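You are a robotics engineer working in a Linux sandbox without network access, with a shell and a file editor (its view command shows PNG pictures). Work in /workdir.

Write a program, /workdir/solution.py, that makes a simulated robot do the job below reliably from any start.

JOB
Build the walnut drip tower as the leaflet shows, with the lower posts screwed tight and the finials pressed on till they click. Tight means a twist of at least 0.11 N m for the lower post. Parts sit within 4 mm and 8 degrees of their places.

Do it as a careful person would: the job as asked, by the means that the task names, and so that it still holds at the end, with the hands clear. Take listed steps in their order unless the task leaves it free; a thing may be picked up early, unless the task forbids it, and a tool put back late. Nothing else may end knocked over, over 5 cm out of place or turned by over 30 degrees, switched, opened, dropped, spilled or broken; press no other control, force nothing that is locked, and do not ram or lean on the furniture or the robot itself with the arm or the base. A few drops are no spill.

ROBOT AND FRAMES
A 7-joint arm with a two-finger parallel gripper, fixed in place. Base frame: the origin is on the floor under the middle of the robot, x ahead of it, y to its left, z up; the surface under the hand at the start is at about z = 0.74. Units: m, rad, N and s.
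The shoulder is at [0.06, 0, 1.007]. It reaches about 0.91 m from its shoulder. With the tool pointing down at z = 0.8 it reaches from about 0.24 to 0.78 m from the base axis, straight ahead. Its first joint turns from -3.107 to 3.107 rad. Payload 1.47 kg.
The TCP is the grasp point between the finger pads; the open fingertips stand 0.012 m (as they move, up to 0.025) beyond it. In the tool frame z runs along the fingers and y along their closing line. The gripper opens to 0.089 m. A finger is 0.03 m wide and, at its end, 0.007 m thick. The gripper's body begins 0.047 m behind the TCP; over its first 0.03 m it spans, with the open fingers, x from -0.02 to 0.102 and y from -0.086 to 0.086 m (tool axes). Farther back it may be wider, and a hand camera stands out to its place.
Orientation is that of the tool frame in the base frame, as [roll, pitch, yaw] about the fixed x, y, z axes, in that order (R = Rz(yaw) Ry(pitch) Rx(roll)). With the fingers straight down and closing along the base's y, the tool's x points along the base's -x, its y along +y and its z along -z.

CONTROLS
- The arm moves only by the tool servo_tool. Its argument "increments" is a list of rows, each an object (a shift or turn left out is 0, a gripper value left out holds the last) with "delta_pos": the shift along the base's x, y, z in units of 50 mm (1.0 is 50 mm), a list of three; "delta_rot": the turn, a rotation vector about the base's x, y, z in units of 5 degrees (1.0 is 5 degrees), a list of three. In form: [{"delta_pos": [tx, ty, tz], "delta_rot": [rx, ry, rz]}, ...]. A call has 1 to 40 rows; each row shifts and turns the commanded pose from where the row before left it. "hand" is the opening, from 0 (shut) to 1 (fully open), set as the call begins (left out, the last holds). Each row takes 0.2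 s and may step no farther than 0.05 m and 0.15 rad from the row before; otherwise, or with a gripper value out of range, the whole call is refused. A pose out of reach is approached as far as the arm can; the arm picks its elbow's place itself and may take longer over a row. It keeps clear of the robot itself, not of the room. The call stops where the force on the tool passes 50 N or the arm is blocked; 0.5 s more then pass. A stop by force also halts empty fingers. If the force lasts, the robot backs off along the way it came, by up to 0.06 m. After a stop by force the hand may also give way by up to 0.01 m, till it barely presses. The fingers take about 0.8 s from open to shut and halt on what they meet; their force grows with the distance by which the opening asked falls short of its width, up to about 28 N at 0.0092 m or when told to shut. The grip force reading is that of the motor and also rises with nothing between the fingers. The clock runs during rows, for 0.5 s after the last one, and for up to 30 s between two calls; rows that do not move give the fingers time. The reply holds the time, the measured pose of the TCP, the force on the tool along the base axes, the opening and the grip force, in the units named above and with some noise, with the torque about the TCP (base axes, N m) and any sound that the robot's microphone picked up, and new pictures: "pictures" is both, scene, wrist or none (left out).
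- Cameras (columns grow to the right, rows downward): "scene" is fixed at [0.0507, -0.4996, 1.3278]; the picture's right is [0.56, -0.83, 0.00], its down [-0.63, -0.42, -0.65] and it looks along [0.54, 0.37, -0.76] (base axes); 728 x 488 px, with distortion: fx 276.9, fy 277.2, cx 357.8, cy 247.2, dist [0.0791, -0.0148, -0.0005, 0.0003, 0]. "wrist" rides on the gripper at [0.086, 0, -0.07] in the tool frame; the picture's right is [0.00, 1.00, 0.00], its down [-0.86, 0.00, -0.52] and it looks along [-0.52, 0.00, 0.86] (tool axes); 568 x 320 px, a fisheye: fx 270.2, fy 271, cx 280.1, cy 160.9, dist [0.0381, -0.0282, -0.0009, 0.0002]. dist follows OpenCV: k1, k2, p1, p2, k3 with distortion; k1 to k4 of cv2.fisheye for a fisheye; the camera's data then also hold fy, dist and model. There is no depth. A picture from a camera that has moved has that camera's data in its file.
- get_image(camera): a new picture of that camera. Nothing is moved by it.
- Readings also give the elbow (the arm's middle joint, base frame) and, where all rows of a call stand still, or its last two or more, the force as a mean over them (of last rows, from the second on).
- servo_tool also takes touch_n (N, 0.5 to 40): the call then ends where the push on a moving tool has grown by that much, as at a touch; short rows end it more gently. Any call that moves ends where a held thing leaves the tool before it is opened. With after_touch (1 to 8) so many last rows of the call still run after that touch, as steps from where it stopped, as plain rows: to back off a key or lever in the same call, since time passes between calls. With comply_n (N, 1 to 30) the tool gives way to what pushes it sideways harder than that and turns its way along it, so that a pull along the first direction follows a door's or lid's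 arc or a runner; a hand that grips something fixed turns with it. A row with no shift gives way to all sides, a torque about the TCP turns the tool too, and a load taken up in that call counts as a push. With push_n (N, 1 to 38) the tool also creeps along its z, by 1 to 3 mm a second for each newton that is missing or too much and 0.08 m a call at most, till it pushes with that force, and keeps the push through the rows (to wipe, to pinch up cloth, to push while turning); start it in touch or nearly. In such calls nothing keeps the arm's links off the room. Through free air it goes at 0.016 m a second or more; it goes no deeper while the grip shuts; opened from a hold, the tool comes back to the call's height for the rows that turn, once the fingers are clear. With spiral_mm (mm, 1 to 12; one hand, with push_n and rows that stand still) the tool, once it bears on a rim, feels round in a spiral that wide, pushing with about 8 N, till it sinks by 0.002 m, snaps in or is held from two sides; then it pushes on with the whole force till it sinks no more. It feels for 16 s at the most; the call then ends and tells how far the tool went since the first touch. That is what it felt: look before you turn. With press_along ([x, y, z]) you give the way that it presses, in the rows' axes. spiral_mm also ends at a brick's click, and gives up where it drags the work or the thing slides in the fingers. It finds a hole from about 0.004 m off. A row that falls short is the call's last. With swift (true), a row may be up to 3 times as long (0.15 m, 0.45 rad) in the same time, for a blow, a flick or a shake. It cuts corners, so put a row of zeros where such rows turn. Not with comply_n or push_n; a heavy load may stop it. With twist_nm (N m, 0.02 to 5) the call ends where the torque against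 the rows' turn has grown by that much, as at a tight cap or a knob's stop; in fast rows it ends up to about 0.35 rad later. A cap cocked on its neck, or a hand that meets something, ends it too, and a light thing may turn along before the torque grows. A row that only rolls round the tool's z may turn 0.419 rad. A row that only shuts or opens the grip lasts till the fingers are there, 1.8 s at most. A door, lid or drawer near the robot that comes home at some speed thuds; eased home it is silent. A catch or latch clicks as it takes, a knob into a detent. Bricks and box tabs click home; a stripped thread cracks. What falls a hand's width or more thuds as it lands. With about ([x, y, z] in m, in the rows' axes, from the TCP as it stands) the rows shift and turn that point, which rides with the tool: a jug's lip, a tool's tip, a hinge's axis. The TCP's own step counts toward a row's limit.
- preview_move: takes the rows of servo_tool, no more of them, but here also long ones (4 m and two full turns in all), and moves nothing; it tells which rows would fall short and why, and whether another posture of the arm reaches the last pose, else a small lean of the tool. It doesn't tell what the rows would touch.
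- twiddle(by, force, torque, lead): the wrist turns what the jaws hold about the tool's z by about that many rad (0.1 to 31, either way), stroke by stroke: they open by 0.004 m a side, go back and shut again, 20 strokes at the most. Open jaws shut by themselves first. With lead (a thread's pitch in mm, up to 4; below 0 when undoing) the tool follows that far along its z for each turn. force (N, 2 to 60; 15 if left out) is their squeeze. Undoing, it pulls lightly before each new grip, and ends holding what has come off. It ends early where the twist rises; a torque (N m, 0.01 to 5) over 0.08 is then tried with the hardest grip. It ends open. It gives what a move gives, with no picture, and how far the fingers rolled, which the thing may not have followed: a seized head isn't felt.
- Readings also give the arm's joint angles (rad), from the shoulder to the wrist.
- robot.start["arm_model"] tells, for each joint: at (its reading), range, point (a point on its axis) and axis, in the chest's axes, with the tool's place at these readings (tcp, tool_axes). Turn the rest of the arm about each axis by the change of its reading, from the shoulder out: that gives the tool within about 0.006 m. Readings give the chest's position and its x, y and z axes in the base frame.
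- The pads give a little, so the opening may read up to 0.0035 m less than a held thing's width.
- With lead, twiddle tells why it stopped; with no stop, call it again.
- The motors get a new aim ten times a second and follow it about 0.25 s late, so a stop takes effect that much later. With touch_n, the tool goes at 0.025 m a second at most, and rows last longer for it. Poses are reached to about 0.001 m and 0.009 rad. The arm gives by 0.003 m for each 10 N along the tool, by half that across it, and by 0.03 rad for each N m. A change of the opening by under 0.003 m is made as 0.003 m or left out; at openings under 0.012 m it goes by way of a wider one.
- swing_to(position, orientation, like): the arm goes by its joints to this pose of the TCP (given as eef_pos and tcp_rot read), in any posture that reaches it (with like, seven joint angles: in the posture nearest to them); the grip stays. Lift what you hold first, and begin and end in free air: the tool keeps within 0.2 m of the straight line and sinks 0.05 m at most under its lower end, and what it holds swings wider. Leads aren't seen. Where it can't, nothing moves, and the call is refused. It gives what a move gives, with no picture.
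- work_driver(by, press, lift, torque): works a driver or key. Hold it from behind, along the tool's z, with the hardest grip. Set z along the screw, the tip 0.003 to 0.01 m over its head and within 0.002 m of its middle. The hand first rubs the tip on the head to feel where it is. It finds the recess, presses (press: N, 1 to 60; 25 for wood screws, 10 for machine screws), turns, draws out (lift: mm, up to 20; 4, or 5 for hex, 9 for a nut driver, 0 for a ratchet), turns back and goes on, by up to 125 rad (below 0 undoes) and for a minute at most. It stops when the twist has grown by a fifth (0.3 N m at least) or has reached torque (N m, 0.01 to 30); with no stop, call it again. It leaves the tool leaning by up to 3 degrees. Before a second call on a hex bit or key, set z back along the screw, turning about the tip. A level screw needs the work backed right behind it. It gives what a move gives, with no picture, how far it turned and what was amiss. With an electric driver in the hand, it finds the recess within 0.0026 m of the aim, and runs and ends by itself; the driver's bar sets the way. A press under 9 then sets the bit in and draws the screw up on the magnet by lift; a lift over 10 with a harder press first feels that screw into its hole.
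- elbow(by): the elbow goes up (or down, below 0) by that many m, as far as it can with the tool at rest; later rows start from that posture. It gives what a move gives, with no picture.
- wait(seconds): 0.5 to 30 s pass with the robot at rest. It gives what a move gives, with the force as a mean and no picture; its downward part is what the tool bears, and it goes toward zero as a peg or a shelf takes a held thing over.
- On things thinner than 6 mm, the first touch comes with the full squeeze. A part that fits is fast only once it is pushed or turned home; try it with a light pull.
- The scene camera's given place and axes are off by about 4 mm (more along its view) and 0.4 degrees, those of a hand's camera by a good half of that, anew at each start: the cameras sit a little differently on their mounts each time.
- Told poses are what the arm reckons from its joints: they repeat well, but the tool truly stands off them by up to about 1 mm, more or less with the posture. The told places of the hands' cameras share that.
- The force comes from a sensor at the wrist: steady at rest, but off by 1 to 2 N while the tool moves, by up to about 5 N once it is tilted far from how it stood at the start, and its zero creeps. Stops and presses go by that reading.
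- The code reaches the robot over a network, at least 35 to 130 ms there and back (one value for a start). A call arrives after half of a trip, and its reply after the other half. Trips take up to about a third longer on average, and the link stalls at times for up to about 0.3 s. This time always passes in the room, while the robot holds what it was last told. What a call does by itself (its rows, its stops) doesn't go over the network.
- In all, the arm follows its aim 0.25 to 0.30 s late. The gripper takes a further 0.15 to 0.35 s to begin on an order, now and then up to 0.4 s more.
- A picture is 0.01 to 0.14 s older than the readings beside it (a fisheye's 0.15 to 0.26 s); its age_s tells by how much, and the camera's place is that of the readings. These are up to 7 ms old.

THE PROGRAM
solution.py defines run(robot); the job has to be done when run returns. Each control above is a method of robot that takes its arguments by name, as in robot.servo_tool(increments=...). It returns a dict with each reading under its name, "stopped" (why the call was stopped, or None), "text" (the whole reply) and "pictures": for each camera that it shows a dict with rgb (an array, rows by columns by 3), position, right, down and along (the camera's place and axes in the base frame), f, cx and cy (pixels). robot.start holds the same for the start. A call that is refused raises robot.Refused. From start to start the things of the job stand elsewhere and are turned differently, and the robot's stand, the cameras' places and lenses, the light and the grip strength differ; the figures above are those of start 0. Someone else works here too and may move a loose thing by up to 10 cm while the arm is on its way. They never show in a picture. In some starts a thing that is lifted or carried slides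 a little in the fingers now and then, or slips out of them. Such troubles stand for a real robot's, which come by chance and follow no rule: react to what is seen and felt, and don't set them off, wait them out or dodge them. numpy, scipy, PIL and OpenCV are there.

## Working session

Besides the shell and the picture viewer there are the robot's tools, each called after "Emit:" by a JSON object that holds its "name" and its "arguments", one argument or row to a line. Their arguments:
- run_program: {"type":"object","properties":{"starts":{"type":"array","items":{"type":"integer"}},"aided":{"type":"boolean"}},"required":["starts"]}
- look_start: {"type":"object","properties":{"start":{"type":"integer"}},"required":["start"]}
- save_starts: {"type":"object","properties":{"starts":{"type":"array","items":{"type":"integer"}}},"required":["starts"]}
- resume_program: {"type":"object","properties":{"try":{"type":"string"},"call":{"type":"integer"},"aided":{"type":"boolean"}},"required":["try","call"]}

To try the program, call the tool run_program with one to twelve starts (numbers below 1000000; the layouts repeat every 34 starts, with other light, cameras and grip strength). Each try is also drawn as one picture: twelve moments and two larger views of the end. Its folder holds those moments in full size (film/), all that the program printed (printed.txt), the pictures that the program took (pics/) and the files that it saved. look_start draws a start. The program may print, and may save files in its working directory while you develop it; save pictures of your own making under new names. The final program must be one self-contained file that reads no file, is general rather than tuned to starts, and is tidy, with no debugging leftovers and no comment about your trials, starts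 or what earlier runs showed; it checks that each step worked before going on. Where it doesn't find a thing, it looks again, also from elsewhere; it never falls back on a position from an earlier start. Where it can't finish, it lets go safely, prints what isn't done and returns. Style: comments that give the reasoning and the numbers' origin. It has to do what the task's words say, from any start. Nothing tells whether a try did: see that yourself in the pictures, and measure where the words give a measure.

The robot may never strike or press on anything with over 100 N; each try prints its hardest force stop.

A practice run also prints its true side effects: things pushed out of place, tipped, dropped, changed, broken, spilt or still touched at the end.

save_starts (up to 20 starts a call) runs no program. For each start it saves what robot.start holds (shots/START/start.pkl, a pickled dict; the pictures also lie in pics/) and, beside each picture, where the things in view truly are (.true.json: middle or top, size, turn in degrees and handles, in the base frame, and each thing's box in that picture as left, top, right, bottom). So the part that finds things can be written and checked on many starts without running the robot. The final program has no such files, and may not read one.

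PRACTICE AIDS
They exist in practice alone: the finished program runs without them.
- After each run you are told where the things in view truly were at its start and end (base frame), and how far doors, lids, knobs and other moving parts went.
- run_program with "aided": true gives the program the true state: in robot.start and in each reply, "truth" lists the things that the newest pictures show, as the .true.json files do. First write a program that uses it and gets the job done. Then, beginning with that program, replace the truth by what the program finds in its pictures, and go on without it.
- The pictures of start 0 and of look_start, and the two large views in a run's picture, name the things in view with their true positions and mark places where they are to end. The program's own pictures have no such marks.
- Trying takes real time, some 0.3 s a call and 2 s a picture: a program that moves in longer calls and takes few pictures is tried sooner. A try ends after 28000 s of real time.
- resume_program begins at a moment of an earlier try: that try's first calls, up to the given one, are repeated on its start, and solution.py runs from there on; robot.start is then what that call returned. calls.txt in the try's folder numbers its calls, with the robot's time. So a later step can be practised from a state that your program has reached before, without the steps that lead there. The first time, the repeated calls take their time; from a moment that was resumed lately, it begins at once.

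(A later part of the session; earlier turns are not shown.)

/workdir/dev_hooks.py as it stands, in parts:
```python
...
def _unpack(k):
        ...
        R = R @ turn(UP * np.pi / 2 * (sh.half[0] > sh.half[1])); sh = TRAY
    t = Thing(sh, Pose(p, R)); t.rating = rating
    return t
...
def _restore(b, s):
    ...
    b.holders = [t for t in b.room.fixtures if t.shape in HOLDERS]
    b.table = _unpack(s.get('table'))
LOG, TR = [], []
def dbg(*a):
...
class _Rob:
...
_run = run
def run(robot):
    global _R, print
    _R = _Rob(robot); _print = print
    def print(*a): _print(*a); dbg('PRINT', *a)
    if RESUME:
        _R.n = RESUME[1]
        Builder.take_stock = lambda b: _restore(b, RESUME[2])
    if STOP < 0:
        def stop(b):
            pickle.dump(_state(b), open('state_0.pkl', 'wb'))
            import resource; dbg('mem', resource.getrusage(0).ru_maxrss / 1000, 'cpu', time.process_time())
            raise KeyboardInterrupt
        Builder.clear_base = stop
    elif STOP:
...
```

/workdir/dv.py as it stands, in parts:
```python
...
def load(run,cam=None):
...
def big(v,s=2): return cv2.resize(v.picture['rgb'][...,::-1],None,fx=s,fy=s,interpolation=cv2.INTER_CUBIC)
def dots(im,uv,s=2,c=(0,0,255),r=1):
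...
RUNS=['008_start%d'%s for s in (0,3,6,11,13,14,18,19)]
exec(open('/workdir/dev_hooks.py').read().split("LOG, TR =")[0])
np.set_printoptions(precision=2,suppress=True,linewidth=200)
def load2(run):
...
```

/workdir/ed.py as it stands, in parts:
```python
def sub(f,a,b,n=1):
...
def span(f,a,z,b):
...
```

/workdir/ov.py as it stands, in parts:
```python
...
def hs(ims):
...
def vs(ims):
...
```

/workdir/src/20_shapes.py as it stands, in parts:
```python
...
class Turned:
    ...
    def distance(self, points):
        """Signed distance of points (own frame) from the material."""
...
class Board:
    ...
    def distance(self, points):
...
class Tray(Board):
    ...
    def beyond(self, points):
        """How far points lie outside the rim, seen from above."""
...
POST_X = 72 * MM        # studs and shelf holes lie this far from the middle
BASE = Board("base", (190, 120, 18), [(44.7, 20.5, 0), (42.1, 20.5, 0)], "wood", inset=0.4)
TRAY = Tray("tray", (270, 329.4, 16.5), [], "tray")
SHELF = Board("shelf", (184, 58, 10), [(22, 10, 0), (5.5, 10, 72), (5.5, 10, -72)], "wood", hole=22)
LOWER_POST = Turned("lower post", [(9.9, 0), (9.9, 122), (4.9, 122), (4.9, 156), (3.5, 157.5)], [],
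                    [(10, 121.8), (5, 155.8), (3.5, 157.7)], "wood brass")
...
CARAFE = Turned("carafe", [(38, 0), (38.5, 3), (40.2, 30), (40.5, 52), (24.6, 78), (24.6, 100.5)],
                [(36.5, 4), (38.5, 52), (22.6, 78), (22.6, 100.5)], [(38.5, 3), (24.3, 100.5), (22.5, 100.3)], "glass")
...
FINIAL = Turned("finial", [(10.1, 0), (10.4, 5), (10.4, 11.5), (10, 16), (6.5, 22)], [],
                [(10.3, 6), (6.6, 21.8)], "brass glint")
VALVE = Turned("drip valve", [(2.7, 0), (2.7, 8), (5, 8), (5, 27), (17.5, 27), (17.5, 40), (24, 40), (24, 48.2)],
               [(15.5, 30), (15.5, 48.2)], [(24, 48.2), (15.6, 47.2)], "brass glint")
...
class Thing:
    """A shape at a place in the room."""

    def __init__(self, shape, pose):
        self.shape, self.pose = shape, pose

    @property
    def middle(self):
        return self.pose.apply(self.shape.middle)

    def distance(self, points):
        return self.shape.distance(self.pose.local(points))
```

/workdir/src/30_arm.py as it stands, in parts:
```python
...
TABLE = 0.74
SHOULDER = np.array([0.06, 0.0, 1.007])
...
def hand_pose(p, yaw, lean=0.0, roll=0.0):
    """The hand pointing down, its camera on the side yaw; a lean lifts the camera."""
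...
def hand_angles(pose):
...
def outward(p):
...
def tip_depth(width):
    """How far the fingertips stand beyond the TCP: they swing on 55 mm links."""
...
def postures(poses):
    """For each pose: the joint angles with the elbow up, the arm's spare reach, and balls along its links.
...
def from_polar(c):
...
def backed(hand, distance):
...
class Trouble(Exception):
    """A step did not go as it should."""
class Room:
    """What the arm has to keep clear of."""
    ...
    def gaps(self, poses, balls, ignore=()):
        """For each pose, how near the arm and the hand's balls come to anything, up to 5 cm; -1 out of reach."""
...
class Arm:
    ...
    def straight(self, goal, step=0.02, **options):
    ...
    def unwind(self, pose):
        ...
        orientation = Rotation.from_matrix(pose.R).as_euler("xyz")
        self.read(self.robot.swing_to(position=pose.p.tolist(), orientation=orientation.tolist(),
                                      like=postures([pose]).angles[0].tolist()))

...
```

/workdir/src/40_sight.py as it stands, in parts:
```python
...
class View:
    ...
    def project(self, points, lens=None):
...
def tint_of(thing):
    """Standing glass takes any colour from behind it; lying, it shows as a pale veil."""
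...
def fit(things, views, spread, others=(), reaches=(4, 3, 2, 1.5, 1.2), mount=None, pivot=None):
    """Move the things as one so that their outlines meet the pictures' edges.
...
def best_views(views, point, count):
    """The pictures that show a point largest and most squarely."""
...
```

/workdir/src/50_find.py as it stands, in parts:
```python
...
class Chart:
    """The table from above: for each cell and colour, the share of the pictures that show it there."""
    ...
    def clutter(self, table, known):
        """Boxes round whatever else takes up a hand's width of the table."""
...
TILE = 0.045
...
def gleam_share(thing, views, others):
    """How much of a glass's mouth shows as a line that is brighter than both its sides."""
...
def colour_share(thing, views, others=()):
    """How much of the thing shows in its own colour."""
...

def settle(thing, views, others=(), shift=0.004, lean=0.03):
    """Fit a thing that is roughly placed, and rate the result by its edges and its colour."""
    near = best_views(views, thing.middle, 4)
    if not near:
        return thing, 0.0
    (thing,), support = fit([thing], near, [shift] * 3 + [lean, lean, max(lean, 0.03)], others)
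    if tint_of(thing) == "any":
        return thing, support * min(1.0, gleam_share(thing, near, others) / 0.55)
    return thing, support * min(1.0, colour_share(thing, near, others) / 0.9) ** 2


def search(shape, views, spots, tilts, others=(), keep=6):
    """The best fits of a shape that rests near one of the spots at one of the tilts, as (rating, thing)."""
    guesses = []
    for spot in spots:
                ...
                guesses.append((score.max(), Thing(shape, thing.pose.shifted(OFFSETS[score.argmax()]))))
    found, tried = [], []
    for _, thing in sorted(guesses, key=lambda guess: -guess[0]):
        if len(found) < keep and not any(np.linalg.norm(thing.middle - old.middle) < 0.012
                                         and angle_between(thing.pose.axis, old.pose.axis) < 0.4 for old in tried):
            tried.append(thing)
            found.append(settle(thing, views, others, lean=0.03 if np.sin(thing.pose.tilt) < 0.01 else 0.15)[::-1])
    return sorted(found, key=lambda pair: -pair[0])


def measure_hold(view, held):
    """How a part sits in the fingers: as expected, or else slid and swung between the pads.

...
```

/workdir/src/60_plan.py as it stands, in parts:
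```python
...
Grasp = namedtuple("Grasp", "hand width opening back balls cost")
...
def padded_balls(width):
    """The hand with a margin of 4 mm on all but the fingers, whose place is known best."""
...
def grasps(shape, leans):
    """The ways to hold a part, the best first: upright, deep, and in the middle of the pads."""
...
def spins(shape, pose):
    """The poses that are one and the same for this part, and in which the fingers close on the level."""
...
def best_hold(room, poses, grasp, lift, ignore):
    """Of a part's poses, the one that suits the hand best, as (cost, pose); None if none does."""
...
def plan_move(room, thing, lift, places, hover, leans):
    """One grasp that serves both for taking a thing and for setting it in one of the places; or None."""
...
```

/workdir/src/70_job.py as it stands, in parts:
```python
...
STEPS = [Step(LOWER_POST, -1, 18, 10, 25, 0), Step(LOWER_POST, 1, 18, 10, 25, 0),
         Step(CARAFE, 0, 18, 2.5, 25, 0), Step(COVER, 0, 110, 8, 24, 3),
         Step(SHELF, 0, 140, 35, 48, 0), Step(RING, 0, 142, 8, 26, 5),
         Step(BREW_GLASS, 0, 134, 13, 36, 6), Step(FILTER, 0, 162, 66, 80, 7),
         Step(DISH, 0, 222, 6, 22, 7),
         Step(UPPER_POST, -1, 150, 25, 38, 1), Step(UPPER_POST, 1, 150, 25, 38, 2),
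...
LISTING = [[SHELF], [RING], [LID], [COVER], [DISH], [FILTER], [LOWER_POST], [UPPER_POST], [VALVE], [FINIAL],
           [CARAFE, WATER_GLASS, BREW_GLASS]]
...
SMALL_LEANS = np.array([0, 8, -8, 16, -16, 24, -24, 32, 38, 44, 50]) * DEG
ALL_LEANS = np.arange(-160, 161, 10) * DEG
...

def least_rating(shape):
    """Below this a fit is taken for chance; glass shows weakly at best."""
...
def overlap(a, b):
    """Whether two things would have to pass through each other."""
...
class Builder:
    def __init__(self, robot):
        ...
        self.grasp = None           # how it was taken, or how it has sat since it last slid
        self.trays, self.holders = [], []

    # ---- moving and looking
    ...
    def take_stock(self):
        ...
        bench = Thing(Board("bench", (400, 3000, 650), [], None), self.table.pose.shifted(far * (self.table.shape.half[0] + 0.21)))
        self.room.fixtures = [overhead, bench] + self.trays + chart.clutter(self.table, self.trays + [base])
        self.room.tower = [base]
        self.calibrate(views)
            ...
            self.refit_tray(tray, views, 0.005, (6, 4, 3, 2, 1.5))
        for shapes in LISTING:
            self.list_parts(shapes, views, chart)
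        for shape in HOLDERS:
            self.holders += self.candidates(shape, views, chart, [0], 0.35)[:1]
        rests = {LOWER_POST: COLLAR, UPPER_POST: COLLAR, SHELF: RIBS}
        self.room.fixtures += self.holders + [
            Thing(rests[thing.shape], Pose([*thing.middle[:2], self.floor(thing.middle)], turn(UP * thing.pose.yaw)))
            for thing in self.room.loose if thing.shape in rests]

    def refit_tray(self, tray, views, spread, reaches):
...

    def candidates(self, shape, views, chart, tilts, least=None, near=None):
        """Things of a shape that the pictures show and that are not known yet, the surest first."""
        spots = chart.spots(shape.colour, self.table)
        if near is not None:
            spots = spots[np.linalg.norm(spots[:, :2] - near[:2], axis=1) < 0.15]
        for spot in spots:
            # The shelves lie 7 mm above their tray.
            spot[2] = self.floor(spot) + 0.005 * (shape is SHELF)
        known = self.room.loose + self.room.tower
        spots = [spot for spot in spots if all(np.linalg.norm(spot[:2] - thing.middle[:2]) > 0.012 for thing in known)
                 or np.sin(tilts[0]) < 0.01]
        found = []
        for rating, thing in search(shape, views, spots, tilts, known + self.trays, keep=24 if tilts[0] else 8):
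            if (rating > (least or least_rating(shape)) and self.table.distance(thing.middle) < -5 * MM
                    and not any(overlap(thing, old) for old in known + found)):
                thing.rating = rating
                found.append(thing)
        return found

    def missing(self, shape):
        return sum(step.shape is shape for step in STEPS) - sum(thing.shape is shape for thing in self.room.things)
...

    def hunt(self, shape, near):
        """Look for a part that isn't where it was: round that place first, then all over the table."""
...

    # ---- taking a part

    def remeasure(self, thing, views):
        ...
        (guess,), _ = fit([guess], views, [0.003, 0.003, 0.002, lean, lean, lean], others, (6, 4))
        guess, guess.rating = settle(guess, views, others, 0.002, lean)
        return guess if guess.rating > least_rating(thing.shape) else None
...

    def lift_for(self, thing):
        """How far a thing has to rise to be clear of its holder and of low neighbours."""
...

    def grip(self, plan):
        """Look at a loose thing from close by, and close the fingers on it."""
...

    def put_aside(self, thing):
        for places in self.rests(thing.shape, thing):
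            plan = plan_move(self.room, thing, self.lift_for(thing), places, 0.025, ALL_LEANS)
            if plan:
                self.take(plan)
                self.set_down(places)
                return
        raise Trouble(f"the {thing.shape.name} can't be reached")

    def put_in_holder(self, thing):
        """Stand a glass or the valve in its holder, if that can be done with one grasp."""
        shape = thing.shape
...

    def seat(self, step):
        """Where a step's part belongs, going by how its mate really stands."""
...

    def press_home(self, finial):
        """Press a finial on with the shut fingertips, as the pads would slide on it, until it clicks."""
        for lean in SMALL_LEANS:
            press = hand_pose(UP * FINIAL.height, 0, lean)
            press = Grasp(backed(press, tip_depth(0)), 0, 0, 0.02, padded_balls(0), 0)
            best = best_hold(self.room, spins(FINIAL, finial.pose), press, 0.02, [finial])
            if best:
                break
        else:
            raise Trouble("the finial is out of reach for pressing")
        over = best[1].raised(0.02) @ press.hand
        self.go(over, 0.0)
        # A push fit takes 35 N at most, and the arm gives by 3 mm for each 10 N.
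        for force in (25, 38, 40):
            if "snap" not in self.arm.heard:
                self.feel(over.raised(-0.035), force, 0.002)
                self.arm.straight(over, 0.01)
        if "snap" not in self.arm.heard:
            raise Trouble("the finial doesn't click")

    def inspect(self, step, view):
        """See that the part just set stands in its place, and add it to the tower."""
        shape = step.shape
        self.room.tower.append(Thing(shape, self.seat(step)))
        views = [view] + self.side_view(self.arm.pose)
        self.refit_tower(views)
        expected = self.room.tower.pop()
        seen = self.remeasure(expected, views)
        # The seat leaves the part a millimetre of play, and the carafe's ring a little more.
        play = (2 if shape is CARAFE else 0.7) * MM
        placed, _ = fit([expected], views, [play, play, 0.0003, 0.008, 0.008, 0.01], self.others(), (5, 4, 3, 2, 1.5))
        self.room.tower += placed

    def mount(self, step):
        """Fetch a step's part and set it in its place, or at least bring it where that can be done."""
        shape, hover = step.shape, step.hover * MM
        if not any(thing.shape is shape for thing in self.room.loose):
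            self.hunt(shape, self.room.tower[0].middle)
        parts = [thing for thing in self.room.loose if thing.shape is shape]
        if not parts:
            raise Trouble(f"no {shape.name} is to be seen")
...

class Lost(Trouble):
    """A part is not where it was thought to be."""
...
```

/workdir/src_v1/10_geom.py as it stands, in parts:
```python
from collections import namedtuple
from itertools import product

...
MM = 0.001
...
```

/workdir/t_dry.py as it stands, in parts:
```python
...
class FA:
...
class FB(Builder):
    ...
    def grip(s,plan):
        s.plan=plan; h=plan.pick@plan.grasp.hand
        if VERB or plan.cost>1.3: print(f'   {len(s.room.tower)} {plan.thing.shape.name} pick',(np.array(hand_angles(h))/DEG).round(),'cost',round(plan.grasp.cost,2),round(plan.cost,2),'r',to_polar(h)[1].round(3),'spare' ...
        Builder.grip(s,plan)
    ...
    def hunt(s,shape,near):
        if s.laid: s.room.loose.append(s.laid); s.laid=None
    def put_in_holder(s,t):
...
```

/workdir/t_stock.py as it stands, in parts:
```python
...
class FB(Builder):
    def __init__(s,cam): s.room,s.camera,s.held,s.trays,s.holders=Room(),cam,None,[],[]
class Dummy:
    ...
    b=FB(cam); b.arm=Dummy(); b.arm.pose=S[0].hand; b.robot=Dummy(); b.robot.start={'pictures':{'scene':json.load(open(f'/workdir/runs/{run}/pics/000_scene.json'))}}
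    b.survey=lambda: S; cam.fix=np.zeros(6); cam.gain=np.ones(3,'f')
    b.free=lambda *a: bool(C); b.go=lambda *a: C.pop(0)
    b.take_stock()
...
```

```bash
cd /workdir; grep -h -A1 -E "refit|placed" runs/015_start6/trace.txt runs/015_start13/trace.txt | grep -E "refit|remeasure|placed" | cut -c1-150 | awk 'NR<=60'; cat ed.py
```

```text
[28 95]   refit [ 0.2 -0.2  0. ] 0.09 support 0.67 err [-0.2  0.7 -4.8] truetilt 0
[39 216]   refit [ 0.1 -0.3  0. ] 0.22 support 0.71 err [-0.1  0.4 -4.8] truetilt 0
[39 216]   remeasure lower post 2 [-0.2 -0.1 -0.2] tilt 0.2 r 0.52 z 758.0
[39 216] placed lower post [-0.1  0.  -0.1] tilt 0.2 err [ 0.2  0.9 -0.1] truetilt 0
[47 241]   refit [-0.3  0.1  0. ] -0.31 support 0.71 err [-0.4  0.5 -4.8] truetilt 0
[58 353]   refit [-0.2  0.2  0. ] 0.32 support 0.74 err [-0.5  0.7 -4.8] truetilt 0
[58 353]   remeasure lower post 2 [ 0.1 -0.1  0.5] tilt 0.3 r 0.53 z 758.7
[58 353] placed lower post [ 0.1 -0.1  0.1] tilt 0.2 
[66 379]   refit [0.3 0.2 0. ] 0.04 support 0.6 err [-0.3  0.9 -4.8] truetilt 0
[74 392]   refit [ 0. -0.  0.] 0.02 support 0.67 err [-0.3  0.8 -4.8] truetilt 0
[74 392]   remeasure carafe 2 [-0.2  0.5  1.1] tilt 0.9 r 0.60 z 759.3
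[74 392] placed carafe [-0.   0.6  0.7] tilt 0.7 err [0.3 0.3 1.1] truetilt 0
[82 415]   refit [0.4 0.1 0. ] 0.02 support 0.63 err [ 0.1  0.9 -4.8] truetilt 0
[90 426]   refit [-0.2  0.1  0. ] 0.02 support 0.56 err [-0.1  1.  -4.8] truetilt 0
[90 426]   remeasure carafe cover 2 [ 0.5  0.5 -0.3] tilt 0.2 r 0.65 z 849.9
[90 426] placed carafe cover [ 1.3  0.4 -0.2] tilt 0.1 err [-0.3  0.1 -0.5] truetilt 0
[98 454]   refit [-0.  0.  0.] -0.01 support 0.63 err [-0.1  1.  -4.8] truetilt 0
[106 468]   refit [ 0.3 -0.1  0. ] 0.08 support 0.63 err [ 0.2  0.9 -4.8] truetilt 0
[106 468]   remeasure shelf 2 [0.4 0.3 0.5] tilt 0.2 r 0.77 z 880.6
[106 468] placed shelf [ 0.4 -0.3  0.4] tilt 0.2 err [0.7 0.9 0.5] truetilt 0
[124 509]   refit [-0.2  0.1  0. ] -0.07 support 0.62 err [-0.   1.  -4.8] truetilt 0
[133 523]   refit [0.  0.3 0. ] -0.05 support 0.68 err [-0.   1.3 -4.8] truetilt 0
[133 523]   remeasure seat ring 2 [-0.   0.1 -0. ] tilt 0.1 r 0.76 z 882.1
[133 523] placed seat ring [ 0.5 -0.2 -0. ] tilt 0.0 err [0.5 0.5 0.1] truetilt 0
[141 542]   refit [-0.1 -0.1  0. ] 0.07 support 0.59 err [-0.1  1.2 -4.8] truetilt 0
[149 554]   refit [-0.  -0.1  0. ] 0.06 support 0.61 err [-0.1  1.1 -4.8] truetilt 0
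[149 554]   remeasure brew glass 2 [0.3 0.5 0. ] tilt 0.7 r 0.57 z 874.2
[149 554] placed brew glass [ 1.  0. -0.] tilt 0.6 err [0.7 0.7 0.4] truetilt 0
[157 576]   refit [0.1 0.5 0. ] -0.22 support 0.57 err [ 0.   1.6 -4.8] truetilt 0
[165 592]   refit [-0.9  0.4  0. ] -0.25 support 0.55 err [-0.9  2.  -4.8] truetilt 0
[165 592]   remeasure stone filter 2 [-0.1  0.2  0.2] tilt 0.2 r 0.63 z 902.4
[165 592] placed stone filter [0.5 0.1 0.1] tilt 0.2 err [0.5 0.4 0.5] truetilt 0
[173 613]   refit [-0.3 -0.3  0. ] -0.16 support 0.54 err [-1.1  1.7 -4.8] truetilt 0
[181 624]   refit [ 0.6 -0.   0. ] 0.01 support 0.52 err [-0.5  1.6 -4.8] truetilt 0
[181 624]   remeasure shower dish 2 [-0.4  0.  -0.5] tilt 0.7 r 0.56 z 961.7
[181 624] placed shower dish [ 0.4  0.  -0.3] tilt 0.4 err [-0.2  0.9 -0. ] truetilt 0
[190 648]   refit [0.4 0.5 0. ] 0.96 support 0.44 err [-0.1  2.1 -4.8] truetilt 0
[198 661]   refit [-0.3 -0.3  0. ] 0.11 support 0.55 err [-0.5  1.8 -4.8] truetilt 0
[198 661]   remeasure upper post 2 [-0.1 -0.1  0.2] tilt 0.2 r 0.76 z 890.3
[198 661] placed upper post [-0.1 -0.1  0. ] tilt 0.2 err [0.4 0.6 0.4] truetilt 0
[206 679]   refit [-0.1 -0.3  0. ] -0.57 support 0.58 err [-0.6  1.5 -4.8] truetilt 0
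[214 692]   refit [0.1 0.  0. ] -0.08 support 0.58 err [-0.5  1.5 -4.8] truetilt 0
[214 692]   remeasure upper post 2 [ 0.   0.  -0.3] tilt 0.2 r 0.68 z 889.9
[214 692] placed upper post [ 0.  -0.3 -0.1] tilt 0.2 err [0.3 0.7 0.3] truetilt 0
[222 719]   refit [ 0.3 -0.1  0. ] 0.13 support 0.61 err [-0.2  1.4 -4.8] truetilt 0
[230 731]   refit [0.2 0.1 0. ] 0.18 support 0.62 err [-0.   1.5 -4.8] truetilt 0
[230 731]   remeasure shelf 2 [0.2 0.  0.2] tilt 0.7 r 0.76 z 1018.4
[230 731] placed shelf [ 0.3 -0.4  0.2] tilt 0.3 err [0.5 0.4 0.3] truetilt 0
[248 783]   refit [ 0.1 -0.1  0. ] -0.09 support 0.44 err [ 0.   1.4 -4.8] truetilt 0
[256 794]   refit [-0.6 -0.1  0. ] 0.15 support 0.57 err [-0.6  1.3 -4.8] truetilt 0
[256 794]   remeasure finial 2 [0.1 0.4 1. ] tilt 0.7 r 0.43 z 1029.2
[256 794] placed finial [ 0.4 -0.1  0.1] tilt 0.1 
[27 97]   refit [0.4 0.5 0. ] -0.5 support 0.74 err [ 0.4  0.8 -4.8] truetilt 0
[38 212]   refit [-0.2 -1.3  0. ] 0.15 support 0.74 err [ 0.2 -0.5 -4.8] truetilt 0
[38 212]   remeasure lower post 2 [-0.1 -0.3  0.6] tilt 0.1 r 0.71 z 758.9
[38 212] placed lower post [-0.2  0.   0.2] tilt 0.0 
[46 241]   refit [-0.4  0.8  0. ] 0.61 support 0.69 err [-0.2  0.3 -4.8] truetilt 0
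[65 372]   refit [ 0.  -0.5  0. ] -0.55 support 0.76 err [-0.1 -0.1 -4.8] truetilt 0
[65 372]   remeasure lower post 2 None
[65 372] placed lower post [0.1 0.  0.2] tilt 0.1 err [ 1.2 -0.7  0.2] truetilt 0
def sub(f,a,b,n=1):
    f='/workdir/'+(f if '.' in f else [x for x in __import__('glob').glob('src/*') if x.startswith('src/'+f)][0]); s=open(f).read()
    assert s.count(a)>=1,('missing',f,a[:60]); assert n==0 or s.count(a)==n,('many',f,a[:60],s.count(a))
    open(f,'w').write(s.replace(a,b))
def span(f,a,z,b):
    f='/workdir/'+(f if '.' in f else [x for x in __import__('glob').glob('src/*') if x.startswith('src/'+f)][0]); s=open(f).read()
    i=s.index(a); j=s.index(z,i+1) if z else len(s)
    open(f,'w').write(s[:i]+b+s[j:])
```

```bash
cd /workdir; cat > /tmp/e.py <<'E'
from ed import *
# ---- search with a plausibility test
span('50','def search(','    guesses = []','''def search(shape, views, spots, tilts, others, possible, keep):
    """The best possible fits of a shape that rests near one of the spots at one of the tilts, each with its rating."""
''')
span('50','    found, tried = [], []','def measure_hold','''    found, tried = [], []
    for _, guess in sorted(guesses, key=lambda guess: -guess[0]):
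        if len(tried) < keep and possible(guess) and not any(
                np.linalg.norm(guess.middle - old.middle) < 0.012 and angle_between(guess.pose.axis, old.pose.axis) < 0.4
                for old in tried):
            tried.append(guess)
            found.append(settle(guess, views, others, lean=0.03 if np.sin(guess.pose.tilt) < 0.01 else 0.15))
    return sorted(filter(possible, found), key=lambda thing: -thing.rating)


''')
span('50','def settle(','def search(','''def settle(thing, views, others=(), shift=0.004, lean=0.03):
    """Fit a thing that is roughly placed, and rate the result by its edges and its colour."""
    near = best_views(views, thing.middle, 4)
    if not near:
        return Thing(thing.shape, thing.pose)
    (thing,), support = fit([thing], near, [shift] * 3 + [lean, lean, max(lean, 0.03)], others)
    if tint_of(thing) == "any":
        return Thing(thing.shape, thing.pose, support * min(1.0, gleam_share(thing, near, others) / 0.55))
    return Thing(thing.shape, thing.pose, support * min(1.0, colour_share(thing, near, others) / 0.9) ** 2)


''')
sub('20','''    """A shape at a place in the room."""

    def __init__(self, shape, pose):
        self.shape, self.pose = shape, pose
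''','''    """A shape at a place in the room; rating tells how well pictures bear that out, from 0 to 1."""

    def __init__(self, shape, pose, rating=0.0):
        self.shape, self.pose, self.rating = shape, pose, rating
''')
sub('70','''        guess, guess.rating = settle(''','''        guess = settle(''')
span('70','    def candidates(','    def missing(','''    def candidates(self, shape, views, chart, tilts, least=None, near=None):
        """Things of a shape that the pictures show and that are not known yet, the surest first."""
        def possible(thing):
            return (self.table.distance(thing.middle) < -5 * MM and not any(overlap(thing, old) for old in known)
                    and not any(box.distance(thing.middle * [1, 1, 0] + UP * (TABLE + 0.05)) < -0.03 for box in self.bins))

        known = self.room.loose + self.room.tower
        # The shelves lie 7 mm above their tray, and a part that was dropped may lie on the base or a shelf.
        spots = [np.r_[spot[:2], self.floor(spot) + 0.005 * (shape is SHELF)] for spot in chart.spots(shape.colour, self.table)]
        spots += [board.pose.apply([x, y, board.shape.height]) for board in self.room.tower if not board.shape.round
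                  for x in TILE * np.arange(-1.5, 2) for y in (-TILE, 0, TILE) if abs(y) < board.shape.half[1]]
        spots = [spot for spot in spots if near is None or np.linalg.norm((spot - near)[:2]) < 0.15]
        found = []
        for thing in search(shape, views, spots, tilts, known + self.trays, possible, 24 if tilts[0] else 10):
            if thing.rating > (least or least_rating(shape)) and not any(overlap(thing, old) for old in found):
                found.append(thing)
        return found

''')
sub('70','''        self.trays, self.holders = [], []
''','''        self.table, self.trays, self.bins, self.holders = None, [], [], []
''')
sub('70','''        self.room.fixtures = [overhead, bench] + self.trays + chart.clutter(self.table, self.trays + [base])
''','''        self.bins = chart.clutter(self.table, self.trays + [base])
        self.room.fixtures = [overhead, bench] + self.trays + self.bins
''')
sub('70','''        for shapes in LISTING:
            self.list_parts(shapes, views, chart)
''','''        for shapes in LISTING:
            self.list_parts(shapes, views, chart)
        if any(self.missing(step.shape) for step in STEPS):
            # A part that isn't on the chart could be knocked over, so it is looked for before anything else is done.
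            views = self.survey(offset=7)
            chart = Chart(views)
            for shapes in LISTING:
                self.list_parts(shapes, views, chart)
''')
span('70','    def hunt(','    # ---- taking a part','''    def look_round(self, point):
        """Pictures of a place from above it, to the left, nearer the robot and to the right."""
        views, toward = [], outward(point)
        for side in (-1.9, np.pi, 1.9):
            options = [camera_pose(point * [1, 1, 0] + heading(toward + side) * 0.09 + UP * z, toward, slant)
                       for z in (1.04, 1.12, 1.2, 1.28, 1.36) for slant in (0, -0.3) if z > point[2] + 0.15]
            views += [self.go(pose, 0.0) for pose in [pose for pose in options if self.free(pose, 0.0, 0.03)][:1]]
        return views

    def hunt(self, shape, near):
        """Look for a part that isn't where it was: in its seat, round that place, and then all over the table."""
        views, step = self.look_round(near), self.step
        if views and step.shape is shape:
            seated = self.remeasure(Thing(shape, self.seat(step)), views)
            if seated and seated.rating > 1.4 * least_rating(shape):
                self.room.loose.append(seated)
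        if views:
            self.list_parts([shape], views, Chart(views), near)
        if self.missing(shape) > 0:
            views = self.survey(offset=np.random.default_rng(len(self.room.loose)).uniform(0, 15))
            self.list_parts([shape], views, Chart(views))

''')
span('70','    def lift_for(','    def grip(','''    def over_base(self, thing):
        skin = self.room.tower[0].pose.local(thing.pose.apply(thing.shape.skin))
        return (abs(skin[:, :2]) < BASE.half[:2]).all(1).any()

    def lift_for(self, thing):
        """How far a thing has to rise to be clear of its holder or seat, and of low neighbours."""
        hovers = [step.hover * MM for step in STEPS if step.shape is thing.shape and self.over_base(thing)]
        return max(hovers + [0.055 if thing.shape is VALVE else 0.035])

''')
span('70','    def put_aside(','    def put_in_holder(','''    def put_aside(self, thing):
        """Move a part to a free spot, if it can be reached."""
        for places in self.rests(thing.shape, thing):
            plan = plan_move(self.room, thing, self.lift_for(thing), places, 0.025, ALL_LEANS)
            if plan:
                self.take(plan)
                self.set_down(places)
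                return True
        return False

''')
sub('70','''    def seat(self, step):''','''    @property
    def step(self):
        return STEPS[len(self.room.tower) - 1]

    def seat(self, step):''')
span('70','    def press_home(','class Lost(','''    def press_home(self, finial):
        """Press a finial on with the shut fingertips, as the pads would slide on it. True if it has clicked."""
        for lean in SMALL_LEANS:
            press = hand_pose(UP * FINIAL.height, 0, lean)
            press = Grasp(backed(press, tip_depth(0)), 0, 0, 0.02, padded_balls(0), 0)
            best = best_hold(self.room, spins(FINIAL, finial.pose), press, 0.02, [finial])
            if best:
                break
        else:
            raise Trouble("the finial is out of reach for pressing")
        over = best[1].raised(0.02) @ press.hand
        self.go(over, 0.0)
        # A push fit takes 35 N at most, and the arm gives by 3 mm for each 10 N.
        for force in (25, 38, 40):
            if "snap" not in self.arm.heard:
                self.feel(over.raised(-0.035), force, 0.002)
                self.arm.straight(over, 0.01)
        return "snap" in self.arm.heard

    def inspect(self, step, views):
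        """See that the part just set stands in its place, and add it to the tower."""
        def in_place(thing):
            return thing and np.linalg.norm(thing.middle - expected.middle) < 3 * MM and thing.pose.tilt < 5 * DEG

        shape, known = step.shape, list(self.room.loose)
        self.room.tower.append(Thing(shape, self.seat(step)))
        try:
            views += self.side_view(self.arm.pose)
            self.refit_tower(views)
            if not in_place(self.remeasure(expected := self.room.tower[-1], views)):
                views = self.look_round(expected.middle) or views
        finally:
            expected = self.room.tower.pop()
        seen = self.remeasure(expected, views)
        if seen and not in_place(seen):
            self.room.loose.append(seen)
            raise Trouble(f"the {shape.name} sits askew")
        if not seen:
            # It was felt to go in, so it counts as in place unless it turns up elsewhere.
            self.hunt(shape, expected.middle)
            if any(thing not in known and not overlap(thing, expected) for thing in self.room.loose):
                raise Trouble(f"the {shape.name} has fallen off")
            self.room.loose = known
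        # The seat leaves the part a millimetre of play, and the carafe's ring a little more.
        play = (2 if shape is CARAFE else 0.7) * MM
        placed, _ = fit([expected], views, [play, play, 0.0003, 0.008, 0.008, 0.01], self.others(), (5, 4, 3, 2, 1.5))
        self.room.tower += placed

    def in_turn(self):
        """The loose parts in the order of their use: of two alike, one on the base or else the farther goes first."""
        return sorted(self.room.loose, key=lambda thing: -np.linalg.norm((thing.middle - SHOULDER)[:2]) - self.over_base(thing))

    def mount(self, step):
        """Fetch a step's part and set it in its place, or at least bring it where that can be done."""
        def locate(view):
            self.refit_tower([view])
            return self.seat(step)

        shape, hover = step.shape, step.hover * MM
        parts = [thing for thing in self.in_turn() if thing.shape is shape]
        if not parts:
            raise Lost(f"no {shape.name} is to be seen", Thing(shape, self.seat(step)))
        places = spins(shape, self.seat(step))
        for thing in parts[:1] if self.over_base(parts[0]) else parts:
            if thing.pose.tilt > 8 * DEG and self.put_in_holder(thing):
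                return
            plan = plan_move(self.room, thing, self.lift_for(thing), places, hover, leans_for(thing))
            if plan:
                break
        else:
            if any(self.put_aside(thing) for thing in parts):
                return
            self.room.loose.remove(parts[0])
            raise Lost(f"the {shape.name} can't be reached", parts[0])
        self.take(plan)
        self.arm.heard = ""
        # A lower post or a finial stands 3 mm high until it is screwed or pressed home.
        slack, push = (6.5, 8) if shape in (LOWER_POST, FINIAL) else (np.clip(0.6 * step.entry, 3, 5), 5)
        self.set_in(locate, step.entry * MM, slack * MM, push, hover, self.carry(places, hover, plan.grasp)[1])
        if shape is LOWER_POST:
            self.screw_down()
        placed = self.carried()
        view = self.let_go()
        if shape is FINIAL:
            self.room.loose.append(placed)
            clicked = self.press_home(placed)
            self.room.loose.remove(placed)
            if not clicked:
                raise Lost("the finial doesn't click", placed)
            view = self.rise(0.01)
        self.inspect(step, [view])

    def shut_in(self):
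        """The parts from which the tower will keep the arm by the time they are needed."""
        parts, base, later = self.in_turn(), self.room.tower[0], Room()
        later.fixtures, later.tower = self.room.fixtures, list(self.room.tower)
        for step in STEPS[len(self.room.tower) - 1:]:
            for thing in [thing for thing in parts if thing.shape is step.shape][:1]:
                parts.remove(thing)
                if step is not self.step and not any(
                        best_hold(later, spins(thing.shape, thing.pose), grasp, self.lift_for(thing), [])
                        for grasp in grasps(thing.shape, leans_for(thing))):
                    yield thing
            later.tower.append(Thing(step.shape, base.pose @ Pose([step.side * POST_X, 0, step.seat * MM])))

    def clear_way(self):
        """Move one part that lies on the base or would get shut in, if there is one. True if one was moved."""
        on_base = [thing for thing in self.room.loose if thing.shape is not self.step.shape and self.over_base(thing)]
        return any(self.put_in_holder(thing) or self.put_aside(thing) for thing in on_base + list(self.shut_in()))

    def build(self):
        self.take_stock()
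        setbacks, lost = 0, None
        while len(self.room.tower) <= len(STEPS):
            done = len(self.room.tower)
            try:
                if self.held:
                    self.free_hand()
                elif lost:
                    thing, lost = lost, None
                    self.hunt(thing.shape, thing.middle)
                elif not self.clear_way():
                    self.mount(self.step)
            except Trouble as trouble:
                print(f"Step {done}: {trouble}.")
                lost = getattr(trouble, "thing", lost)
            setbacks = 0 if len(self.room.tower) > done else setbacks + 1
            if setbacks > 20:
                raise Trouble(f"the {self.step.shape.name} could not be set in place")

    def withdraw(self):
        """Leave the hand empty, high up and near the robot."""
        if self.held:
            with suppress(Trouble):
                self.free_hand()
        for radius, height in product((0.3, 0.45), (1.25, 1.32)):
            with suppress(Trouble):
                self.go(from_polar([outward(self.arm.pose.p), radius, height, 0, 0, 0]))
                return


''')
span('70','def run(robot):',None,'''def run(robot):
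    builder = Builder(robot)
    try:
        builder.build()
    except (Trouble, robot.Refused) as trouble:
        left = STEPS[max(len(builder.room.tower) - 1, 0):]
        print(f"Giving up: {trouble}. Not in place:", ", ".join(step.shape.name for step in left))
    with suppress(robot.Refused):
        builder.withdraw()
''')
sub('70','''def least_rating(shape):''','''def leans_for(thing):
    return ALL_LEANS[abs(ALL_LEANS) < 1.3] if thing.pose.tilt > 8 * DEG else SMALL_LEANS


def least_rating(shape):''')
sub('10','from itertools','from contextlib import suppress\nfrom itertools')
sub('30','''        self.read(self.robot.swing_to(position=pose.p.tolist(), orientation=orientation.tolist(),
                                      like=postures([pose]).angles[0].tolist()))''','''        with suppress(self.robot.Refused):
            self.read(self.robot.swing_to(position=pose.p.tolist(), orientation=orientation.tolist(),
                                          like=postures([pose]).angles[0].tolist()))''')
sub('dev_hooks.py','Builder.clear_base = stop','Builder.clear_way = stop')
sub('dev_hooks.py',"    b.table = _unpack(s.get('table'))","    b.table = _unpack(s.get('table'))\n    b.bins = [t for t in b.room.fixtures if t.shape.name == 'bin']")
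sub('dev_hooks.py',"t = Thing(sh, Pose(p, R)); t.rating = rating","t = Thing(sh, Pose(p, R), rating or 0)")
sub('t_stock.py',"s.room,s.camera,s.held,s.trays,s.holders=Room(),cam,None,[],[]","s.room,s.camera,s.held,s.trays,s.holders,s.bins=Room(),cam,None,[],[],[]")
sub('t_stock.py',"b.survey=lambda: S;","b.survey=lambda **k: S;")
sub('t_stock.py',"b.free=lambda *a: bool(C); b.go=lambda *a: C.pop(0)","b.free=lambda *a: bool(C); b.go=lambda *a: C.pop(0)")
E
python3 /tmp/e.py; (python3 t_stock.py 017_start4 017_start9 > /tmp/o1 2>&1 &); python3 t_stock.py 017_start5 017_start14 ; sleep 20; cat /tmp/o1
```

```text
017_start5 92 s [ 512. 1312.] [0.62, 0.57] 2 18
    shelf 0.82 shelf 0.79 seat ri 0.76 seat ri 0.71 lid 0.63 carafe  0.46 shower  0.64 stone f 0.63 lower p 0.53 lower p 0.49 upper p 0.64 upper p 0.63 drip va 0.67 finial 0.56 finial 0.53 brew gl 0.51 carafe 0.49 water g 0.48
017_start14 151 s [ 509. 1311.] [0.4, 0.37, 0.46] 2 18
    shelf 0.65 shelf 0.65 seat ri 0.61 seat ri 0.58 lid 0.54 carafe  0.62 shower  0.57 stone f 0.51 lower p 0.38 lower p 0.36 upper p 0.42 upper p 0.41 drip va 0.31 T63 finial 0.48 finial 0.46 brew gl 0.34 carafe 0.34 water g 0.24
017_start4 89 s [ 513. 1320.] [0.6, 0.57, 0.52] 2 18
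    shelf 0.82 shelf 0.79 seat ri 0.72 seat ri 0.71 lid 0.63 carafe  0.68 shower  0.63 stone f 0.62 lower p 0.58 lower p 0.56 upper p 0.61 upper p 0.57 drip va 0.57 finial 0.56 finial 0.49 brew gl 0.51 water g 0.49 carafe 0.49
017_start9 87 s [ 510. 1311.] [0.58, 0.6, 0.54] 2 18
    shelf 0.83 shelf 0.82 seat ri 0.74 seat ri 0.70 lid 0.67 carafe  0.76 shower  0.64 stone f 0.63 lower p 0.55 lower p 0.51 upper p 0.64 upper p 0.60 drip va 0.59 finial 0.56 finial 0.54 brew gl 0.58 carafe 0.46 water g 0.23!7
```

```bash
cd /workdir; sed -i "s/if VERB or plan.cost>1.3:/if VERB or plan.cost>1.8:/" t_dry.py; sed -i "s/        if s.laid: s.room.loose.append(s.laid); s.laid=None/        if s.laid: s.room.loose.append(s.laid); s.laid=None\n        else: raise ValueError('hunt '+shape.name)/" t_dry.py; (timeout 1500 python3 t_dry.py 0 1 3 15 16 2 4 5 6 7 8 > /tmp/o1 2>&1 &) ; (timeout 1500 python3 t_dry.py 18 24 26 28 32 9 10 11 12 13 14 > /tmp/o2 2>&1 &); sleep 500; cat /tmp/o1 /tmp/o2 | cut -c1-170
```

```text
== start 0 base r 0.413
   13 finial pick [-45.  32.  -0.] cost 2.28 2.51 r 0.818 spare [23.] gap 1.1 pinch [-1.6 -0.  21.5]
   16 drip valve pick [25. 52.  0.] cost 1.26 1.8 r 0.661 spare [16.] gap 1.5 pinch [-5.2 -0.  40.5]
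      holder drip valve True
   done 88 s rows 1332
== start 1 base r 0.497
      holder finial False
      holder finial False
      holder finial False
      holder finial False
      holder finial False
      holder finial False
      holder finial False
      holder finial False
      holder finial False
      holder finial False
      holder finial False
      holder finial False
Step 14: the finial can't be reached.
   FAILED ^^
  File "/workdir/src/70_job.py", line 616, in build
    self.hunt(thing.shape, thing.middle)
    ~~~~~~~~~^^^^^^^^^^^^^^^^^^^^^^^^^^^
  File "/workdir/t_dry.py", line 41, in hunt
    else: raise ValueError('hunt '+shape.name)
          ^^^^^^^^^^^^^^^^^^^^^^^^^^^^^^^^^^^^
ValueError: hunt finial

== start 3 base r 0.518
   13 finial pick [61. 38. -1.] cost 3.36 3.93 r 0.796 spare [14.] gap 7.6 pinch [-12.8  -0.   21.3]
   14 finial pick [-15.  24.   0.] cost 1.82 2.53 r 0.793 spare [24.] gap 4.4 pinch [-9.  0. 19.]
   done 115 s rows 1315
== start 15 base r 0.53
== start 18 base r 0.511
      holder brew glass True
   13 finial pick [15. 39.  0.] cost 3.42 4.24 r 0.838 spare [15.] gap 1.8 pinch [-1.8 -0.  24.8]
   14 finial pick [-30.  25.   0.] cost 1.96 2.14 r 0.784 spare [24.] gap 1.2 pinch [-1.2  0.  21.7]
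   done 129 s rows 1392
== start 24 base r 0.43
   13 finial pick [-68.  32.   0.] cost 2.58 3.07 r 0.817 spare [13.] gap 2.9 pinch [-1.6  0.  23.5]
   done 89 s rows 1299
== start 26 base r 0.568
      holder finial False
      holder finial False
      holder finial False
      holder finial False
      holder finial False
      holder finial False
      holder finial False
      holder finial False
      holder finial False
      holder finial False
      holder finial False
      holder finial False
   13 finial pick [30. 25.  0.] cost 1.96 2.93 r 0.812 spare [3.] gap 1.9 pinch [-1.2  0.  21.7]
Step 14: the finial can't be reached.
   FAILED ^^
  File "/workdir/src/70_job.py", line 616, in build
    self.hunt(thing.shape, thing.middle)
    ~~~~~~~~~^^^^^^^^^^^^^^^^^^^^^^^^^^^
  File "/workdir/t_dry.py", line 41, in hunt
    else: raise ValueError('hunt '+shape.name)
          ^^^^^^^^^^^^^^^^^^^^^^^^^^^^^^^^^^^^
ValueError: hunt finial

== start 28 base r 0.514
```

```bash
cd /workdir; pkill -f t_dry; cat >> t_up.py <<'E'
def why(room,h,balls,ignore):
    arm=postures([h]); c=np.vstack([h.apply(balls[:,:3]),arm.links[0,:,:3]]); r=np.r_[balls[:,3],arm.links[0,:,3]]
    out=[('floor',c[:,2]-r-TABLE)]+[(t.shape.name,t.distance(c)-r) for t in room.things if t not in ignore]
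    n,d=min(out,key=lambda o:o[1].min()); k=d.argmin()
    return f"{n} {d.min()*1000:.1f} "+(f"ball {(balls[k]*1000).round()}" if k<len(balls) else f"link {k-len(balls)}")
E
cat > /tmp/t.py <<'E'
exec(open('/workdir/t_up.py').read())
for n in (1,26,15,28):
  for k in (1,13):
    b=upto(n,k); th=max([t for t in b.room.loose if t.shape is FINIAL],key=lambda t:np.linalg.norm(t.middle-SHOULDER))
    print(n,k,th.pose.p*1000,np.hypot(*(th.pose.p-SHOULDER)[:2]),outward(th.pose.p)/DEG,[round(float(TRAY.beyond(t.pose.local(th.pose.p)))*1000) for t in b.trays])
    seen={}
    for g in grasps(FINIAL,SMALL_LEANS):
        key=round(hand_angles(g.hand)[1]/DEG)
        picks=[p@g.hand for p in spins(FINIAL,th.pose)]
        sp=postures(picks).spare
        if sp.max()>.003:
            gp=np.where(sp>.003,b.room.gaps(picks,g.balls,[th]),-5); j=gp.argmax()
            if gp[j]>seen.get(key,(-9,))[0]: seen[key]=(gp[j],sp[j].round(4),why(b.room,picks[j],g.balls,[th]),round(g.cost,2), best_hold(b.room,spins(FINIAL,th.pose),g,.035,[th]) is not None)
    for key in seen: print('   ',key,seen[key][1:])
E
python3 /tmp/t.py
```

```text
1 1 [916.98 140.14 739.85] 0.8683643088803764 9.287091696240457 [61, 598]
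    44 (np.float64(0.003), 'bin -11.4 ball [  0.  42. -55.  19.]', np.float64(4.22), False)
    38 (np.float64(0.004), 'bin -28.5 ball [  0.  42. -55.  19.]', np.float64(3.68), False)
    50 (np.float64(0.0068), 'bin -9.9 ball [  0.  42. -55.  19.]', np.float64(4.46), False)
1 13 [916.98 140.14 739.85] 0.8683643088803764 9.287091696240457 [61, 598]
    44 (np.float64(0.003), 'bin -11.4 ball [  0.  42. -55.  19.]', np.float64(4.22), False)
    38 (np.float64(0.004), 'bin -28.5 ball [  0.  42. -55.  19.]', np.float64(3.68), False)
    50 (np.float64(0.0068), 'bin -9.9 ball [  0.  42. -55.  19.]', np.float64(4.46), False)
26 1 [895.61 -42.68 740.8 ] 0.8366973539799828 -2.923828325200781 [609, 28]
    32 (np.float64(0.0157), 'tray 0.6 ball [-15. -23.   9.   0.]', np.float64(2.88), False)
    38 (np.float64(0.0278), 'tray -0.2 ball [-15. -23.   9.   0.]', np.float64(3.42), False)
    44 (np.float64(0.0282), 'bin -0.8 ball [ 15. -20.  25.   0.]', np.float64(3.66), False)
    50 (np.float64(0.0256), 'bin -1.6 ball [ 15. -20.  25.   0.]', np.float64(3.9), False)
26 13 [895.61 -42.68 740.8 ] 0.8366973539799828 -2.923828325200781 [609, 28]
    32 (np.float64(0.0157), 'tray 0.6 ball [-15. -23.   9.   0.]', np.float64(2.88), False)
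    38 (np.float64(0.0278), 'tray -0.2 ball [-15. -23.   9.   0.]', np.float64(3.42), False)
    44 (np.float64(0.0282), 'bin -0.8 ball [ 15. -20.  25.   0.]', np.float64(3.66), False)
    50 (np.float64(0.0256), 'bin -1.6 ball [ 15. -20.  25.   0.]', np.float64(3.9), False)
15 1 [917.43  79.76 738.55] 0.8611316474042683 5.3144816746595085 [596, 22]
    38 (np.float64(0.0046), 'bin -17.5 ball [ 10.  22. -14.   9.]', np.float64(3.98), False)
    44 (np.float64(0.0054), 'bin -13.5 ball [15. 20. 25.  0.]', np.float64(4.22), False)
    50 (np.float64(0.0069), 'bin -13.3 ball [15. 22. 17.  0.]', np.float64(3.16), False)
15 13 [917.43  79.76 738.55] 0.8611316474042683 5.3144816746595085 [596, 22]
    38 (np.float64(0.0046), 'bin -17.5 ball [ 10.  22. -14.   9.]', np.float64(3.98), False)
    44 (np.float64(0.0054), 'bin -13.5 ball [15. 20. 25.  0.]', np.float64(4.22), False)
    50 (np.float64(0.0069), 'bin -13.3 ball [15. 22. 17.  0.]', np.float64(3.16), False)
28 1 [853.87  81.42 740.08] 0.7980369706336521 5.856097279847228 [12, 594]
    24 (np.float64(0.0364), 'bin -9.3 ball [15. 18. 25.  0.]', np.float64(3.12), False)
    -24 (np.float64(0.037), 'bin -7.4 ball [-15.  14.  25.   0.]', np.float64(4.03), False)
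    16 (np.float64(0.0054), 'bin -9.2 ball [15. 18. 21.  0.]', np.float64(1.5), False)
    32 (np.float64(0.0562), 'bin -10.6 ball [ 15. -10.  25.   0.]', np.float64(3.44), False)
    -16 (np.float64(0.0084), 'bin -7.2 ball [-15.  14.  25.   0.]', np.float64(3.71), False)
    38 (np.float64(0.0578), 'bin -11.6 ball [ 15. -10.  25.   0.]', np.float64(3.68), False)
    44 (np.float64(0.0496), 'floor -12.1 ball [-15.  18.  25.   0.]', np.float64(2.32), False)
    50 (np.float64(0.0527), 'bin -11.9 ball [ 15. -10.  25.   0.]', np.float64(2.86), False)
28 13 [853.87  81.42 740.08] 0.7980369706336521 5.856097279847228 [12, 594]
    24 (np.float64(0.0364), 'bin -9.3 ball [15. 18. 25.  0.]', np.float64(3.12), False)
    -24 (np.float64(0.037), 'bin -7.4 ball [-15.  14.  25.   0.]', np.float64(4.03), False)
    16 (np.float64(0.0054), 'bin -9.2 ball [15. 18. 21.  0.]', np.float64(1.5), False)
    32 (np.float64(0.0562), 'bin -10.6 ball [ 15. -10.  25.   0.]', np.float64(3.44), False)
    -16 (np.float64(0.0084), 'bin -7.2 ball [-15.  14.  25.   0.]', np.float64(3.71), False)
    38 (np.float64(0.0578), 'bin -11.6 ball [ 15. -10.  25.   0.]', np.float64(3.68), False)
    44 (np.float64(0.0496), 'floor -12.1 ball [-15.  18.  25.   0.]', np.float64(2.32), False)
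    50 (np.float64(0.0527), 'bin -11.9 ball [ 15. -10.  25.   0.]', np.float64(2.86), False)
```

```bash
cd /workdir; cat > /tmp/t.py <<'E'
exec(open('/workdir/ov.py').read())
rows=[]
for n in (1,15,26,28):
    cam,V=load2(f'016_start{n}'); S=[v for v in V if 'survey' in v.tag]
    s=pickle.load(open(f'stock/{n}.pkl','rb')); cam.fix=s['fix']
    bins=[_unpack(k) for k in s['fixtures']]; bins=[t for t in bins if t.shape.name=='bin']
    print(n,[(t.pose.p.round(3),(t.shape.half*2000).round(),round(t.pose.yaw/DEG)) for t in bins])
    bn=min(bins,key=lambda t:t.pose.p[1]); ims=[]
    for v in best_views(S,bn.pose.p,3):
        im=big(v,4); dots(im,v.project(bn.pose.apply(bn.shape.skin*[1,1,0])),4,(0,0,255),1)
        uv=v.project(np.array([bn.pose.p]))[0]*4; x,y=int(uv[0]),int(uv[1]); im=np.pad(im,((230,230),(280,280),(0,0)))[max(y,0):max(y,0)+460,x:x+560]; ims.append(im)
    rows.append(hs(ims))
cv2.imwrite('/workdir/v/a.png',vs(rows))
E
python3 /tmp/t.py
```

```text
1 [(array([0.18, 0.81, 0.74]), array([210., 265., 100.]), -45), (array([ 0.92, -0.01,  0.74]), array([153., 225., 100.]), 0)]
15 [(array([0.22, 0.77, 0.74]), array([206., 263., 100.]), -45), (array([ 0.94, -0.04,  0.74]), array([120., 222., 100.]), 0)]
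26 [(array([0.25, 0.73, 0.74]), array([210., 265., 100.]), -45), (array([ 0.96, -0.08,  0.74]), array([ 84., 168., 100.]), 0)]
28 [(array([0.18, 0.81, 0.74]), array([212., 265., 100.]), -45), (array([ 0.93, -0.01,  0.74]), array([147., 225., 100.]), 0)]
```

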